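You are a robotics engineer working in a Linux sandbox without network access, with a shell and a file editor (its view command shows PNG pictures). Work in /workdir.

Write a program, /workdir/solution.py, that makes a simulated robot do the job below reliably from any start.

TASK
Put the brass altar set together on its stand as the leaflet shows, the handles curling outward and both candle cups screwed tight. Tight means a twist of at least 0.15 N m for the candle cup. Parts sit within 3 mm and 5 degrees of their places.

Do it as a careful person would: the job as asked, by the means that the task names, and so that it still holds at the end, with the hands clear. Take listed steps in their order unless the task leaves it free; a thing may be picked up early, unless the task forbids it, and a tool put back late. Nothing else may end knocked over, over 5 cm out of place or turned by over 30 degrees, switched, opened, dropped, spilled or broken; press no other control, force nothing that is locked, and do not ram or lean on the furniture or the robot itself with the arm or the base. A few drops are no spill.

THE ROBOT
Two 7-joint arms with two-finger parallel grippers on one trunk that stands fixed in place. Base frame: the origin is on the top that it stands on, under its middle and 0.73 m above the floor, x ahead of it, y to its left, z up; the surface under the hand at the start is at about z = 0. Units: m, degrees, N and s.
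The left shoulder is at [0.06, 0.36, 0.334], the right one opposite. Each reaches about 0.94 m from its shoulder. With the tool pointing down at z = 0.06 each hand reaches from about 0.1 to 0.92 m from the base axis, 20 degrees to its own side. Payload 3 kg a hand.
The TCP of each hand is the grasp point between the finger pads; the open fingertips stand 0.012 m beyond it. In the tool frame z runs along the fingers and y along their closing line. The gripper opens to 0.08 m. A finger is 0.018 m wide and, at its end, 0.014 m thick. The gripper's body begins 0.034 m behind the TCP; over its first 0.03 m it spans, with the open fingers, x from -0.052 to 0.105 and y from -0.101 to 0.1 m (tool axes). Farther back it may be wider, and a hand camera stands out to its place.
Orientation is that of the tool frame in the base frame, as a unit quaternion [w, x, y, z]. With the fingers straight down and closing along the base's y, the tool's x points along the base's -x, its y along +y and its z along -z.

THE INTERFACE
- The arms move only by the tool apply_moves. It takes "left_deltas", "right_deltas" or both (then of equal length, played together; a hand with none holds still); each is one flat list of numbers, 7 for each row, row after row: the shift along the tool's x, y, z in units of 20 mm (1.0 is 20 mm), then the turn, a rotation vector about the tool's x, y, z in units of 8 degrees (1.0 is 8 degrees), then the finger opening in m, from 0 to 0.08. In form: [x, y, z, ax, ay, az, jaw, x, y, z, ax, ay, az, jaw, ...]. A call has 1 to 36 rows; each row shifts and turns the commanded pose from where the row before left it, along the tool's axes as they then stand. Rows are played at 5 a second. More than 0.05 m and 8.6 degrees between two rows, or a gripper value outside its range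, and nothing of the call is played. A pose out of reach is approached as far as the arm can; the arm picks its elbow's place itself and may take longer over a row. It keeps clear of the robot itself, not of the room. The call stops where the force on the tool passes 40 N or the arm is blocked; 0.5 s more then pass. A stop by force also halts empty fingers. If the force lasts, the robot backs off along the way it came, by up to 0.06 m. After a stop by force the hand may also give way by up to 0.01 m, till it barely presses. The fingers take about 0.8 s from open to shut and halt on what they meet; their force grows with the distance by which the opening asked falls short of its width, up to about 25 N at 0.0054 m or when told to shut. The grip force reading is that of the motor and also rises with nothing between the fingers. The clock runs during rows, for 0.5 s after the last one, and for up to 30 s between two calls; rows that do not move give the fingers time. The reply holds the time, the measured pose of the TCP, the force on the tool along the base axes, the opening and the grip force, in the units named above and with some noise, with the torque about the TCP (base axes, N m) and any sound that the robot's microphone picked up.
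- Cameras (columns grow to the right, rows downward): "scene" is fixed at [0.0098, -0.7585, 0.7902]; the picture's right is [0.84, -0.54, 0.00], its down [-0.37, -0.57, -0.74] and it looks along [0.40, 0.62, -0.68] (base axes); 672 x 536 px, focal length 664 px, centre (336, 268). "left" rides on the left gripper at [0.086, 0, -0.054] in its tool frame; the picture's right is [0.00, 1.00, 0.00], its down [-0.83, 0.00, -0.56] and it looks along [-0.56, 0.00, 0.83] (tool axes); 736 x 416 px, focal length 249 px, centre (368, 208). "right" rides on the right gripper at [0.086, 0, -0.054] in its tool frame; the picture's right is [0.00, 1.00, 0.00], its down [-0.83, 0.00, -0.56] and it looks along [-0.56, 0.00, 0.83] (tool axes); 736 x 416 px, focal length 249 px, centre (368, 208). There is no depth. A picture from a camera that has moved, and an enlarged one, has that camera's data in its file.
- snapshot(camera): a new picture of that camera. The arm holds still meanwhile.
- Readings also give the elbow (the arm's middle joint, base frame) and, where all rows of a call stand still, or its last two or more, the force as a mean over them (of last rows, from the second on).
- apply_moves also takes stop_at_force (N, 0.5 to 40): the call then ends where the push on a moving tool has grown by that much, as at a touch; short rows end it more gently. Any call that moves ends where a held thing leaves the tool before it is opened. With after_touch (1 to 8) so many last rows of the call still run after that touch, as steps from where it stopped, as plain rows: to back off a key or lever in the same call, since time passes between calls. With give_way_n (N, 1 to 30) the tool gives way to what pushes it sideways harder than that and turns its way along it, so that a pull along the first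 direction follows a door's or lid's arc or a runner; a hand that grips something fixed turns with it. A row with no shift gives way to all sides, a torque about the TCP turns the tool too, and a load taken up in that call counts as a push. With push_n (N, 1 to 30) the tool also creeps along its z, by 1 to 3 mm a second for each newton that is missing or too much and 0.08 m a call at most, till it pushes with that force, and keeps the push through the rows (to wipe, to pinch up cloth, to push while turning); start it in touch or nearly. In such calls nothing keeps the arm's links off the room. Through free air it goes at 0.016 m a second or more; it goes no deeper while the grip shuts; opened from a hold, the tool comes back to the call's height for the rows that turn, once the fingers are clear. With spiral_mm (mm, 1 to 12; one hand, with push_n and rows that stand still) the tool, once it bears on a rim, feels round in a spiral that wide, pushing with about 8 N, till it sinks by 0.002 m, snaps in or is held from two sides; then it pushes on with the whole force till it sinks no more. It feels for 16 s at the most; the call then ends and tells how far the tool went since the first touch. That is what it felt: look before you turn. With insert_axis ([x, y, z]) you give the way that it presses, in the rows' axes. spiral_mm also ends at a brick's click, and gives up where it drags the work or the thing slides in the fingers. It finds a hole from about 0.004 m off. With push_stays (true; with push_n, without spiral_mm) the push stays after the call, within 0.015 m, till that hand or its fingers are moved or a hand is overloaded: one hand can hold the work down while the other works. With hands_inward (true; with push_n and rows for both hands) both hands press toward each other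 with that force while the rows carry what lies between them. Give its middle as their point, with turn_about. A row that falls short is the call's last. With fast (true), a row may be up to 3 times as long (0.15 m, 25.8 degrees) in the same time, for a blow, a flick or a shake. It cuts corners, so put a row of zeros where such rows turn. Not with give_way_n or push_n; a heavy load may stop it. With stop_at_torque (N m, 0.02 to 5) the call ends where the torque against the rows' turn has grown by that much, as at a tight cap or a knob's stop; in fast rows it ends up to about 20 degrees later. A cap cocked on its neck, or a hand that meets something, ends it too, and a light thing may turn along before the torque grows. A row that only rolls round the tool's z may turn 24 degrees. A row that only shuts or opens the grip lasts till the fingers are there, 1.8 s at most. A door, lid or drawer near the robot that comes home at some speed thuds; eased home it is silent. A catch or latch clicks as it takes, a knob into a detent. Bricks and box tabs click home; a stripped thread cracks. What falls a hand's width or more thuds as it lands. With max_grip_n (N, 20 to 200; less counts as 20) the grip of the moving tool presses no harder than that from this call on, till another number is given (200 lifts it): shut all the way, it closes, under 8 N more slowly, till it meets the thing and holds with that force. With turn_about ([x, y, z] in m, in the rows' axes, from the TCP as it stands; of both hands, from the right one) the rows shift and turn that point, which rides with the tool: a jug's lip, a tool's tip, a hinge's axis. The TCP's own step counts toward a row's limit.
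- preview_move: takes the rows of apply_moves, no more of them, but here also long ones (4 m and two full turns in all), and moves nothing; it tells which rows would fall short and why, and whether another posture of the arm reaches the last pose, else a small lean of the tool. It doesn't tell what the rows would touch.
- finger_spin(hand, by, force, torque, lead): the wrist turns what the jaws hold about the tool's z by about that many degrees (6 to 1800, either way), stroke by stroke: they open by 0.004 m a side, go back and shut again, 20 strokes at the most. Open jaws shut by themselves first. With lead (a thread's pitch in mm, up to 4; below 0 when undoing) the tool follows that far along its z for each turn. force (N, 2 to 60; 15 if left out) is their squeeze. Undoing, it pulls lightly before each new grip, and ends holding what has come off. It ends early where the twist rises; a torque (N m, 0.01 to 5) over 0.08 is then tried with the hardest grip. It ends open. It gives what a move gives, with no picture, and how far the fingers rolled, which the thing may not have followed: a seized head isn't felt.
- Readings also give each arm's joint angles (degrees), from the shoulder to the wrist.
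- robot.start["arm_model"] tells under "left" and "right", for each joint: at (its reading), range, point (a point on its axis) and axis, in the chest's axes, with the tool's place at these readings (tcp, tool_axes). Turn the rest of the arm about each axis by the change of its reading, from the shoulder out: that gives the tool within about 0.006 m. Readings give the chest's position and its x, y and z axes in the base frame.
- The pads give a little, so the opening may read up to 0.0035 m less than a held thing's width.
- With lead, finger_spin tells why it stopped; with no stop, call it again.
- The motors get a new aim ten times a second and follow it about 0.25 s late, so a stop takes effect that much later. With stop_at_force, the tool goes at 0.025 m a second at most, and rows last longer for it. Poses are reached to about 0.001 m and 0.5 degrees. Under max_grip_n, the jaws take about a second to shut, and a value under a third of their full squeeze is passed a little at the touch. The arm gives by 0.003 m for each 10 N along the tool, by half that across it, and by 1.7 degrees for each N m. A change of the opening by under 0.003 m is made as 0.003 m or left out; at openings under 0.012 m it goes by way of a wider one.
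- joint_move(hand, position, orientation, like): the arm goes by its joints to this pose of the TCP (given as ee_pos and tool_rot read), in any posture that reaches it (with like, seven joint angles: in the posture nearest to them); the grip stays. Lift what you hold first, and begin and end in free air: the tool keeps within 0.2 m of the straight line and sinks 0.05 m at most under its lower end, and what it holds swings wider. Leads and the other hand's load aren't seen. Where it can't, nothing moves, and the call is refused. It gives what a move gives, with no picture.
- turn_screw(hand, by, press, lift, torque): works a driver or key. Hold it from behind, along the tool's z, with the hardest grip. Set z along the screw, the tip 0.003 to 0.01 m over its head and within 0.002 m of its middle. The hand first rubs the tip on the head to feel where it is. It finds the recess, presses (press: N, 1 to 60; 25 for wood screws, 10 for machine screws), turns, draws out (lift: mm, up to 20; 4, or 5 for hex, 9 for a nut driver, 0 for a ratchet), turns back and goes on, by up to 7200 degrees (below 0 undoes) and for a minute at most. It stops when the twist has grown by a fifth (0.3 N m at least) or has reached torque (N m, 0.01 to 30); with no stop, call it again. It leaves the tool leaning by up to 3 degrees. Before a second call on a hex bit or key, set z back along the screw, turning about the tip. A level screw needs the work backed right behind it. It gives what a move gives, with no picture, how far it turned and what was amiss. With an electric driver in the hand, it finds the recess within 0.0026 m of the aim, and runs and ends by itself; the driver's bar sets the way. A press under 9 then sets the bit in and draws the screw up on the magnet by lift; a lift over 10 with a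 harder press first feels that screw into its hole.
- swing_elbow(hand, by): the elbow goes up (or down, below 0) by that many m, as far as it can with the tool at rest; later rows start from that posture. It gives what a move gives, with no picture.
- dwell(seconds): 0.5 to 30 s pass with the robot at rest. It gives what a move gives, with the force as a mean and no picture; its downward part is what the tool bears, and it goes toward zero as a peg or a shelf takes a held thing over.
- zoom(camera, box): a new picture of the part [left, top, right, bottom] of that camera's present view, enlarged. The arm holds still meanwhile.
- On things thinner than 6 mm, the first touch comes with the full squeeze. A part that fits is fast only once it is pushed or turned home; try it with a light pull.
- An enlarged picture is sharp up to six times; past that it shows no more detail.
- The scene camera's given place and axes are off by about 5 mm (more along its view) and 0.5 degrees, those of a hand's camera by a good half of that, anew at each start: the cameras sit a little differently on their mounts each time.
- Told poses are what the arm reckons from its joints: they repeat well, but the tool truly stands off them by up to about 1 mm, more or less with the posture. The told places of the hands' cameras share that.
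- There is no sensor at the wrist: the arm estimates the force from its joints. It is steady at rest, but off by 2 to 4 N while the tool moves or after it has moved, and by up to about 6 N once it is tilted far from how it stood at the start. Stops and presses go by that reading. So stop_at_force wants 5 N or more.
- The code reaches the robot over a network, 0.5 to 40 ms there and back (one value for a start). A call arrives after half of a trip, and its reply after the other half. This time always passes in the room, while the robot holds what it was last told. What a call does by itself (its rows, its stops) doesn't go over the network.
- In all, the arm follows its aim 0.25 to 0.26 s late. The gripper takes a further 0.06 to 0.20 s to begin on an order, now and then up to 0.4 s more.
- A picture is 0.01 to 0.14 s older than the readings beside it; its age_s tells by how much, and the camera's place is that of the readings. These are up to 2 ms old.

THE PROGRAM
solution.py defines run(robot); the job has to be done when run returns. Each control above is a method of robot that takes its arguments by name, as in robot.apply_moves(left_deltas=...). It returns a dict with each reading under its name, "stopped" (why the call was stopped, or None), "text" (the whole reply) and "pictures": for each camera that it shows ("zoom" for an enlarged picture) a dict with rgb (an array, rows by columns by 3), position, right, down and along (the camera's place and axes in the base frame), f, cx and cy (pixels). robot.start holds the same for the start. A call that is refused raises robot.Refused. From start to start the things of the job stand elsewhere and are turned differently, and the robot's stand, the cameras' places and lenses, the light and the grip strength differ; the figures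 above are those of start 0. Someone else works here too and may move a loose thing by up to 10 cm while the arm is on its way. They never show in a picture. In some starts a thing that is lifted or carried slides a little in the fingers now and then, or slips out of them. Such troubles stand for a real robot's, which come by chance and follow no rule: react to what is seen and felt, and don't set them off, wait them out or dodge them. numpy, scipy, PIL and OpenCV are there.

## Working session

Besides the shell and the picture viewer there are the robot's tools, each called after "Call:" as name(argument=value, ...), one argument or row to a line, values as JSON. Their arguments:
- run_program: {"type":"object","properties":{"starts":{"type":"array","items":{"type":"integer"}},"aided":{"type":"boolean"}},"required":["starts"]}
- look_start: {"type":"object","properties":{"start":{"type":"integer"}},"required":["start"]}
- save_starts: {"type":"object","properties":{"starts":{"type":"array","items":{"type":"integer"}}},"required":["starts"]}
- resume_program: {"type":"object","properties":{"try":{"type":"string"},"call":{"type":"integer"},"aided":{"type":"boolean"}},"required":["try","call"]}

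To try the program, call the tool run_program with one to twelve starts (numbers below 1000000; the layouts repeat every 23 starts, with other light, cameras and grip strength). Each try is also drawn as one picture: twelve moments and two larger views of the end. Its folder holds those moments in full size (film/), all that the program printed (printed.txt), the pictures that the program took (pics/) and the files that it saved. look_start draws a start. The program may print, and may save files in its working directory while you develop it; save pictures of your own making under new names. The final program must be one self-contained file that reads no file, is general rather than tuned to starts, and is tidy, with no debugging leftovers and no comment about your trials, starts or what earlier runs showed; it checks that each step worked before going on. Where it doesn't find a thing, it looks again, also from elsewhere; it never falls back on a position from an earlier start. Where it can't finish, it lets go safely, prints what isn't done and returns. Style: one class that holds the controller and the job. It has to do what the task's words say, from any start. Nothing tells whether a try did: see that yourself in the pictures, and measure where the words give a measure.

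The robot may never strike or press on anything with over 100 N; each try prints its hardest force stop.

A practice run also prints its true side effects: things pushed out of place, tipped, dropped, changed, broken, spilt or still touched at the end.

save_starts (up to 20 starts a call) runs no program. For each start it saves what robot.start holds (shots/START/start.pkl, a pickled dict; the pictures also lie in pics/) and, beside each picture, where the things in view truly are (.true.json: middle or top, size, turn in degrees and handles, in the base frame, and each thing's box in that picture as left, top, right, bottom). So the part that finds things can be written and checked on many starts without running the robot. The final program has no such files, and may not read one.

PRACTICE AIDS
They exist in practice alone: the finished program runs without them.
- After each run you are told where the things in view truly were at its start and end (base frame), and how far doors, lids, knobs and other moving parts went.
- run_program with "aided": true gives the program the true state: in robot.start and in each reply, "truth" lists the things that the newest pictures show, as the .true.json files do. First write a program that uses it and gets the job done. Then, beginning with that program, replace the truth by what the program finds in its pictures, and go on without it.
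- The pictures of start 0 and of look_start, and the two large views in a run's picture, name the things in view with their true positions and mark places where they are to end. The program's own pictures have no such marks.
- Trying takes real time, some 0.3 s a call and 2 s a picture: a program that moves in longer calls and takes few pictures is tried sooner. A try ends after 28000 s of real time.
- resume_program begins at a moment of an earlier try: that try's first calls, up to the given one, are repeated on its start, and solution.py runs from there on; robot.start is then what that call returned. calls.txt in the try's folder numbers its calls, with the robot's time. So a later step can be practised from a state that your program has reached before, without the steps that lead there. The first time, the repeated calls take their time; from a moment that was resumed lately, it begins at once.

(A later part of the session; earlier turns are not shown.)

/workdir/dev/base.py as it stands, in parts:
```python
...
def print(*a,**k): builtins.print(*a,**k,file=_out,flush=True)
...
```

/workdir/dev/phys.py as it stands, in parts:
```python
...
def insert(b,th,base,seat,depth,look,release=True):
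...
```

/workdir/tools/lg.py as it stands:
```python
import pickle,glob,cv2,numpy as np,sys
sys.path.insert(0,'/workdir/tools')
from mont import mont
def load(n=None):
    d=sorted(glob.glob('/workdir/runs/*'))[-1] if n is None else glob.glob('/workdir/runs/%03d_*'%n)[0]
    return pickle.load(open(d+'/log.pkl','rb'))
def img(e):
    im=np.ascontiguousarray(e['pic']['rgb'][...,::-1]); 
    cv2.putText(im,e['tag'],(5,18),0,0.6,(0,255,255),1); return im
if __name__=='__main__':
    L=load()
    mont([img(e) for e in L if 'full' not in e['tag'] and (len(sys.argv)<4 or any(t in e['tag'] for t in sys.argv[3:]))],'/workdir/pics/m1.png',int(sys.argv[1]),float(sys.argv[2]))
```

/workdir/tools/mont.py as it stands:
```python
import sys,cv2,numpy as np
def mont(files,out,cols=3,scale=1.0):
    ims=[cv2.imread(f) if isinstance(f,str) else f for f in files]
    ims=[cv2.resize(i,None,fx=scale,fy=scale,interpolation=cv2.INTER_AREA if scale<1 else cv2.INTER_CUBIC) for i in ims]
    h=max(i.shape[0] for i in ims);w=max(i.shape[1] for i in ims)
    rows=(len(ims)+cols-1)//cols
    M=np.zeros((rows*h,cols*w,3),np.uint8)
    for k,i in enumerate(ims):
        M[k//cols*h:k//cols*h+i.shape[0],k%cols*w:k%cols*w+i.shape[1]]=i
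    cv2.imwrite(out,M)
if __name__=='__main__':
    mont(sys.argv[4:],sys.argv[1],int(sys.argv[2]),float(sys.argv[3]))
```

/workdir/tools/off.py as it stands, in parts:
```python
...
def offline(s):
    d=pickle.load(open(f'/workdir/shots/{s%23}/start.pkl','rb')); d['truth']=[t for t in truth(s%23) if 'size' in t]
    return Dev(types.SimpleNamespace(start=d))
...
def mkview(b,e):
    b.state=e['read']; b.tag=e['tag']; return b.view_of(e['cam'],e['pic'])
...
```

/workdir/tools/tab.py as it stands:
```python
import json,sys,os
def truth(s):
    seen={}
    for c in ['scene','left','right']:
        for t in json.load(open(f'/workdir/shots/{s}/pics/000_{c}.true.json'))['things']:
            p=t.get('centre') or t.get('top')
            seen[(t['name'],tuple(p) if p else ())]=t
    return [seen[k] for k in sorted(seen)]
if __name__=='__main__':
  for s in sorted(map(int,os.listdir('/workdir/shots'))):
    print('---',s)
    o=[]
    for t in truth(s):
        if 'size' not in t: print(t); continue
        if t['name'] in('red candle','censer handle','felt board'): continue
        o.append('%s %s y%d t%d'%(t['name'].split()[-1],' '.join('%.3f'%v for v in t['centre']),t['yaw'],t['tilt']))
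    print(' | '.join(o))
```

Call:
run_program(
  starts=[0,1,3,21],
)

```text
start 0: the program ran to its end; ended at 102 s after 88 calls; force stops 0; side effects: none; picture: runs/021_start0/film.png
truly, at the start (base frame, m): brass censer middle [0.631, 0.329, 0.042], turned 97.0 degrees; censer handle middle [0.45, 0.077, 0.049], turned 90.0 degrees; censer handle middle [0.45, -0.086, 0.049], turned -90.0 degrees; censer lid middle [0.284, -0.397, 0.04], turned 67.0 degrees; candlestick stem middle [0.295, 0.49, 0.015], turned 175.0 degrees; drip pan middle [0.255, 0.259, 0.021], turned 28.0 degrees; red candle middle [0.45, 0.155, 0.05], turned -90.0 degrees; candlestick stem middle [0.464, -0.512, 0.015], turned 0.0 degrees; drip pan middle [0.423, -0.371, 0.021], turned -177.0 degrees; red candle middle [0.45, -0.165, 0.05], turned -90.0 degrees; candle cup middle [0.399, 0.235, 0.026], turned 43.0 degrees; candle cup middle [0.503, -0.286, 0.026], turned 39.0 degrees; altar set leaflet middle [0.64, -0.005, 0.133], turned -90.0 degrees; rosewood stand middle [0.335, -0.005, 0.085], turned -90.0 degrees; felt board middle [0.375, -0.005, 0.014], turned -90.0 degrees
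truly, at the end (base frame, m): brass censer middle [0.631, 0.329, 0.042], turned 97.0 degrees; censer handle middle [0.45, 0.077, 0.049], turned 90.0 degrees; censer handle middle [0.45, -0.086, 0.049], turned -90.0 degrees; censer lid middle [0.284, -0.397, 0.04], turned 67.0 degrees; candlestick stem middle [0.295, 0.49, 0.015], turned 175.0 degrees; drip pan middle [0.255, 0.259, 0.021], turned 28.0 degrees; red candle middle [0.45, 0.155, 0.05], turned -90.0 degrees; candlestick stem middle [0.464, -0.512, 0.015], turned 0.0 degrees; drip pan middle [0.423, -0.371, 0.021], turned -177.0 degrees; red candle middle [0.45, -0.165, 0.05], turned -90.0 degrees; candle cup middle [0.399, 0.235, 0.026], turned 43.0 degrees; candle cup middle [0.503, -0.286, 0.026], turned 39.0 degrees; rosewood stand middle [0.335, -0.005, 0.085], turned -90.0 degrees; felt board middle [0.375, -0.005, 0.014], turned -90.0 degrees; altar set leaflet middle [0.64, -0.005, 0.133], turned -90.0 degrees
truly, parts that move: herb spinner crank turns from 0 (shut) to 360 (open) degrees: -0 at the start, -0 to -0 on the way, -0 at the end

start 1: the program ran to its end; ended at 116 s after 90 calls; force stops 0; side effects: none; picture: runs/021_start1/film.png
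truly, at the start (base frame, m): brass censer middle [0.618, 0.36, 0.042], turned -113.0 degrees; censer handle middle [0.45, 0.176, 0.049], turned 90.0 degrees; censer handle middle [0.45, 0.013, 0.049], turned -90.0 degrees; censer lid middle [0.31, -0.148, 0.04], turned -54.0 degrees; candlestick stem middle [0.343, 0.299, 0.045], turned 64.0 degrees; drip pan middle [0.291, 0.387, 0.021], turned -136.0 degrees; red candle middle [0.45, 0.255, 0.05], turned -90.0 degrees; candlestick stem middle [0.41, -0.393, 0.015], turned -1.0 degrees; drip pan middle [0.383, -0.24, 0.021], turned -104.0 degrees; red candle middle [0.45, -0.065, 0.05], turned -90.0 degrees; candle cup middle [0.419, 0.4, 0.026], turned 4.0 degrees; candle cup middle [0.438, -0.364, 0.014], turned -152.0 degrees; altar set leaflet middle [0.643, 0.083, 0.133], turned -90.0 degrees; felt board middle [0.375, 0.095, 0.014], turned -90.0 degrees; rosewood stand middle [0.335, 0.095, 0.085], turned -90.0 degrees
truly, at the end (base frame, m): brass censer middle [0.618, 0.36, 0.042], turned -113.0 degrees; censer handle middle [0.45, 0.176, 0.049], turned 90.0 degrees; censer handle middle [0.45, 0.013, 0.049], turned -90.0 degrees; censer lid middle [0.31, -0.148, 0.04], turned -54.0 degrees; candlestick stem middle [0.343, 0.299, 0.045], turned 64.0 degrees; drip pan middle [0.291, 0.387, 0.021], turned -136.0 degrees; red candle middle [0.45, 0.255, 0.05], turned -90.0 degrees; candlestick stem middle [0.41, -0.393, 0.015], turned -1.0 degrees; drip pan middle [0.383, -0.24, 0.021], turned -104.0 degrees; red candle middle [0.45, -0.065, 0.05], turned -90.0 degrees; candle cup middle [0.419, 0.4, 0.026], turned 4.0 degrees; candle cup middle [0.438, -0.364, 0.014], turned -152.0 degrees; rosewood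 stand middle [0.335, 0.095, 0.085], turned -90.0 degrees; felt board middle [0.375, 0.095, 0.014], turned -90.0 degrees; altar set leaflet middle [0.643, 0.083, 0.133], turned -90.0 degrees
truly, parts that move: herb spinner crank turns from 0 (shut) to 360 (open) degrees: -0 at the start, -0 to -0 on the way, -0 at the end

start 3: the program ran to its end; ended at 119 s after 101 calls; force stops 0; side effects: none; picture: runs/021_start3/film.png
truly, at the start (base frame, m): brass censer middle [0.374, 0.522, 0.064], turned -158.0 degrees; censer handle middle [0.4, 0.226, 0.049], turned 90.0 degrees; censer handle middle [0.4, 0.063, 0.049], turned -90.0 degrees; censer lid middle [0.219, -0.101, 0.04], turned 70.0 degrees; candlestick stem middle [0.216, 0.373, 0.045], turned -78.0 degrees; drip pan middle [0.242, 0.509, 0.021], turned -84.0 degrees; red candle middle [0.4, 0.305, 0.05], turned -90.0 degrees; candlestick stem middle [0.403, -0.251, 0.045], turned 43.0 degrees; drip pan middle [0.426, -0.13, 0.021], turned -80.0 degrees; red candle middle [0.4, -0.015, 0.05], turned -90.0 degrees; candle cup middle [0.344, 0.4, 0.026], turned -49.0 degrees; candle cup middle [0.454, -0.191, 0.026], turned -24.0 degrees; altar set leaflet middle [0.592, 0.127, 0.133], turned -90.0 degrees; felt board middle [0.325, 0.145, 0.014], turned -90.0 degrees; rosewood stand middle [0.285, 0.145, 0.085], turned -90.0 degrees; herb spinner crank middle [0.453, 0.885, 0.248], turned to -0.0 degrees (shut 0.0, open 360.0)
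truly, at the end (base frame, m): brass censer middle [0.374, 0.522, 0.064], turned -158.0 degrees; censer handle middle [0.4, 0.226, 0.049], turned 90.0 degrees; censer handle middle [0.4, 0.063, 0.049], turned -90.0 degrees; censer lid middle [0.219, -0.101, 0.04], turned 70.0 degrees; candlestick stem middle [0.216, 0.373, 0.045], turned -78.0 degrees; drip pan middle [0.242, 0.509, 0.021], turned -84.0 degrees; red candle middle [0.4, 0.305, 0.05], turned -90.0 degrees; candlestick stem middle [0.403, -0.251, 0.045], turned 43.0 degrees; drip pan middle [0.426, -0.13, 0.021], turned -80.0 degrees; red candle middle [0.4, -0.015, 0.05], turned -90.0 degrees; candle cup middle [0.344, 0.4, 0.026], turned -49.0 degrees; candle cup middle [0.454, -0.191, 0.026], turned -24.0 degrees; rosewood stand middle [0.285, 0.145, 0.085], turned -90.0 degrees; felt board middle [0.325, 0.145, 0.014], turned -90.0 degrees; altar set leaflet middle [0.592, 0.127, 0.133], turned -90.0 degrees
truly, parts that move: herb spinner crank turns from 0 (shut) to 360 (open) degrees: -0 at the start, -0 to -0 on the way, -0 at the end

start 21: the program ran to its end; ended at 117 s after 93 calls; force stops 0; side effects: none; picture: runs/021_start21/film.png
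truly, at the start (base frame, m): brass censer middle [0.628, 0.518, 0.042], turned 111.0 degrees; censer handle middle [0.45, 0.226, 0.049], turned 90.0 degrees; censer handle middle [0.45, 0.063, 0.049], turned -90.0 degrees; censer lid middle [0.326, -0.15, 0.04], turned 167.0 degrees; candlestick stem middle [0.294, 0.353, 0.045], turned -94.0 degrees; drip pan middle [0.25, 0.439, 0.021], turned -120.0 degrees; red candle middle [0.45, 0.305, 0.05], turned -90.0 degrees; candlestick stem middle [0.482, -0.215, 0.045], turned 81.0 degrees; drip pan middle [0.459, -0.293, 0.017], turned 71.0 degrees; red candle middle [0.45, -0.015, 0.05], turned -90.0 degrees; candle cup middle [0.456, 0.603, 0.018], turned 95.0 degrees; candle cup middle [0.39, -0.147, 0.026], turned 88.0 degrees; altar set leaflet middle [0.64, 0.145, 0.133], turned -90.0 degrees; rosewood stand middle [0.335, 0.145, 0.085], turned -90.0 degrees; felt board middle [0.375, 0.145, 0.014], turned -90.0 degrees
truly, at the end (base frame, m): brass censer middle [0.628, 0.518, 0.042], turned 111.0 degrees; censer handle middle [0.45, 0.226, 0.049], turned 90.0 degrees; censer handle middle [0.45, 0.063, 0.049], turned -90.0 degrees; censer lid middle [0.326, -0.15, 0.04], turned 167.0 degrees; candlestick stem middle [0.294, 0.353, 0.045], turned -94.0 degrees; drip pan middle [0.25, 0.439, 0.021], turned -120.0 degrees; red candle middle [0.45, 0.305, 0.05], turned -90.0 degrees; candlestick stem middle [0.482, -0.215, 0.045], turned 81.0 degrees; drip pan middle [0.459, -0.293, 0.017], turned 71.0 degrees; red candle middle [0.45, -0.015, 0.05], turned -90.0 degrees; candle cup middle [0.456, 0.603, 0.018], turned 95.0 degrees; candle cup middle [0.39, -0.147, 0.026], turned 88.0 degrees; rosewood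 stand middle [0.335, 0.145, 0.085], turned -90.0 degrees; felt board middle [0.375, 0.145, 0.014], turned -90.0 degrees; altar set leaflet middle [0.64, 0.145, 0.133], turned -90.0 degrees
truly, parts that move: herb spinner crank turns from 0 (shut) to 360 (open) degrees: -0 at the start, -0 to -0 on the way, -0 at the end
```

```bash
cd /workdir; for d in $(ls -d runs/* | tail -4); do echo $d; cat $d/out.txt | cut -c1-200; done
```

```text
runs/021_start0
[18 17] board (0.3687931299209595, -0.004032343626022339) (0.8616067171096802, 0.3132241368293762) 89.67991638183594
[18 17] [[ 1.      0.0056  0.      0.3343]
 [-0.0056  1.      0.     -0.0038]
 [ 0.      0.      1.      0.012 ]
 [ 0.      0.      0.      1.    ]]
[100 99] done
runs/021_start1
[24 20] board (0.3709999918937683, 0.09299996495246887) (0.309999942779541, 0.8619998693466187) 0.0
[24 20] [[1.     0.     0.     0.3365]
 [0.     1.     0.     0.093 ]
 [0.     0.     1.     0.012 ]
 [0.     0.     0.     1.    ]]
[114 111] done
runs/021_start21
[27 21] board (0.3710000216960907, 0.14699998497962952) (0.8579999804496765, 0.3100000023841858) 90.0
[27 21] [[1.     0.     0.     0.3365]
 [0.     1.     0.     0.147 ]
 [0.     0.     1.     0.012 ]
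 [0.     0.     0.     1.    ]]
[115 111] done
runs/021_start3
[27 22] board (0.31800001859664917, 0.14299997687339783) (0.8579999208450317, 0.30799993872642517) 90.0
[27 22] [[1.     0.     0.     0.2835]
 [0.     1.     0.     0.143 ]
 [0.     0.     1.     0.012 ]
 [0.     0.     0.     1.    ]]
[118 116] done
```

```bash
cd /workdir
python3 - <<'EOF'
import re
s=open('/workdir/tools/lg.py').read()
s=s.replace("def load(n=None):\n    d=sorted(glob.glob('/workdir/runs/*'))[-1] if n is None else glob.glob('/workdir/runs/%03d_*'%n)[0]","def load(n=None,st='*'):\n    d=sorted(glob.glob('/workdir/runs/*'))[-1] if n is None else glob.glob('/workdir/runs/%03d_start%s'%(n,st))[0]")
open('/workdir/tools/lg.py','w').write(s)
EOF
python3 - <<'EOF'
import sys; sys.path.insert(0,'/workdir/tools')
from lg import *
L=load(21,21); print([e['tag'] for e in L])
mont([img(e) for e in L if e['tag'] in('side','high')][2:11],'/workdir/pics/m1.png',3,.7)
EOF
```

```text
['high', 'high', 'high', 'high', 'mid', 'stand', 'mid', 'stand', 'mid', 'stand', 'mid', 'stand', 'mid', 'stand', 'side', 'side', 'side', 'side', 'mid', 'stand', 'mid', 'stand', 'mid', 'stand', 'mid', 'stand', 'mid', 'stand', 'side', 'side', 'side', 'side']
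```

View /workdir/pics/m1.png

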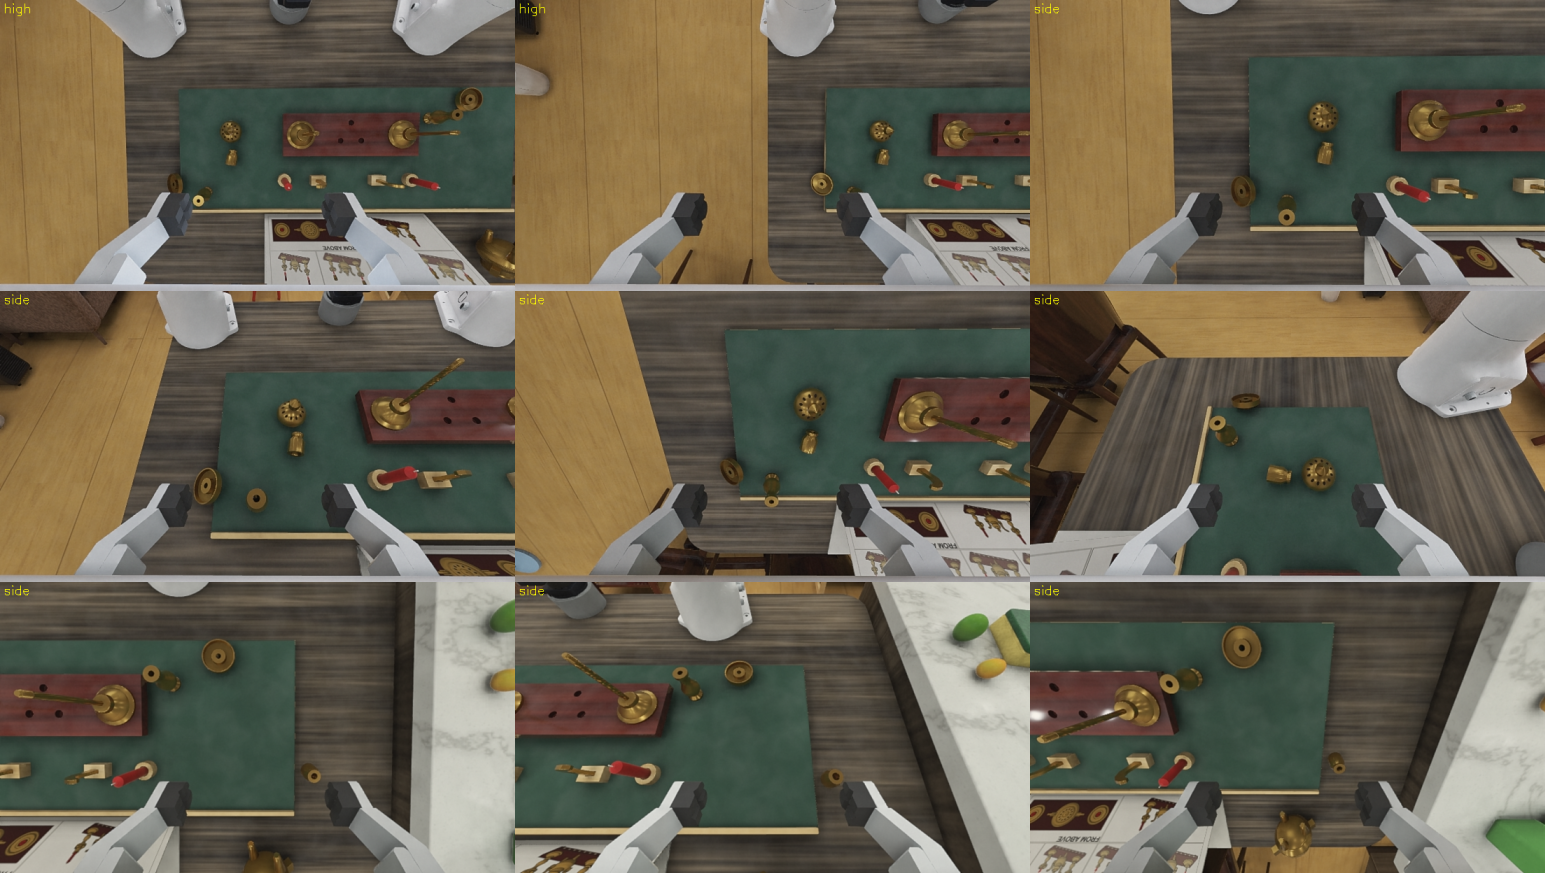

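```bash
cd /workdir && cat > /tmp/t13.py <<'EOF'
exec(open('/workdir/tools/off.py').read())
b=offline(21); L=load(21,21); ims=[]
for e in [x for x in L if x['tag']=='side'][1:7:2]:
    v=mkview(b,e)
    ims+=[np.ascontiguousarray(e['pic']['rgb'][...,::-1])]
    a=np.clip((v['yellow']-.35)/.25,0,1); r=np.clip((v['red']-.35)/.3,0,1)
    ims.append((np.dstack([0*a,a,r])*255).astype(np.uint8))
mont(ims,'/workdir/pics/m1.png',2,.9)
EOF
python3 /tmp/t13.py
```

```text
(no output)
```

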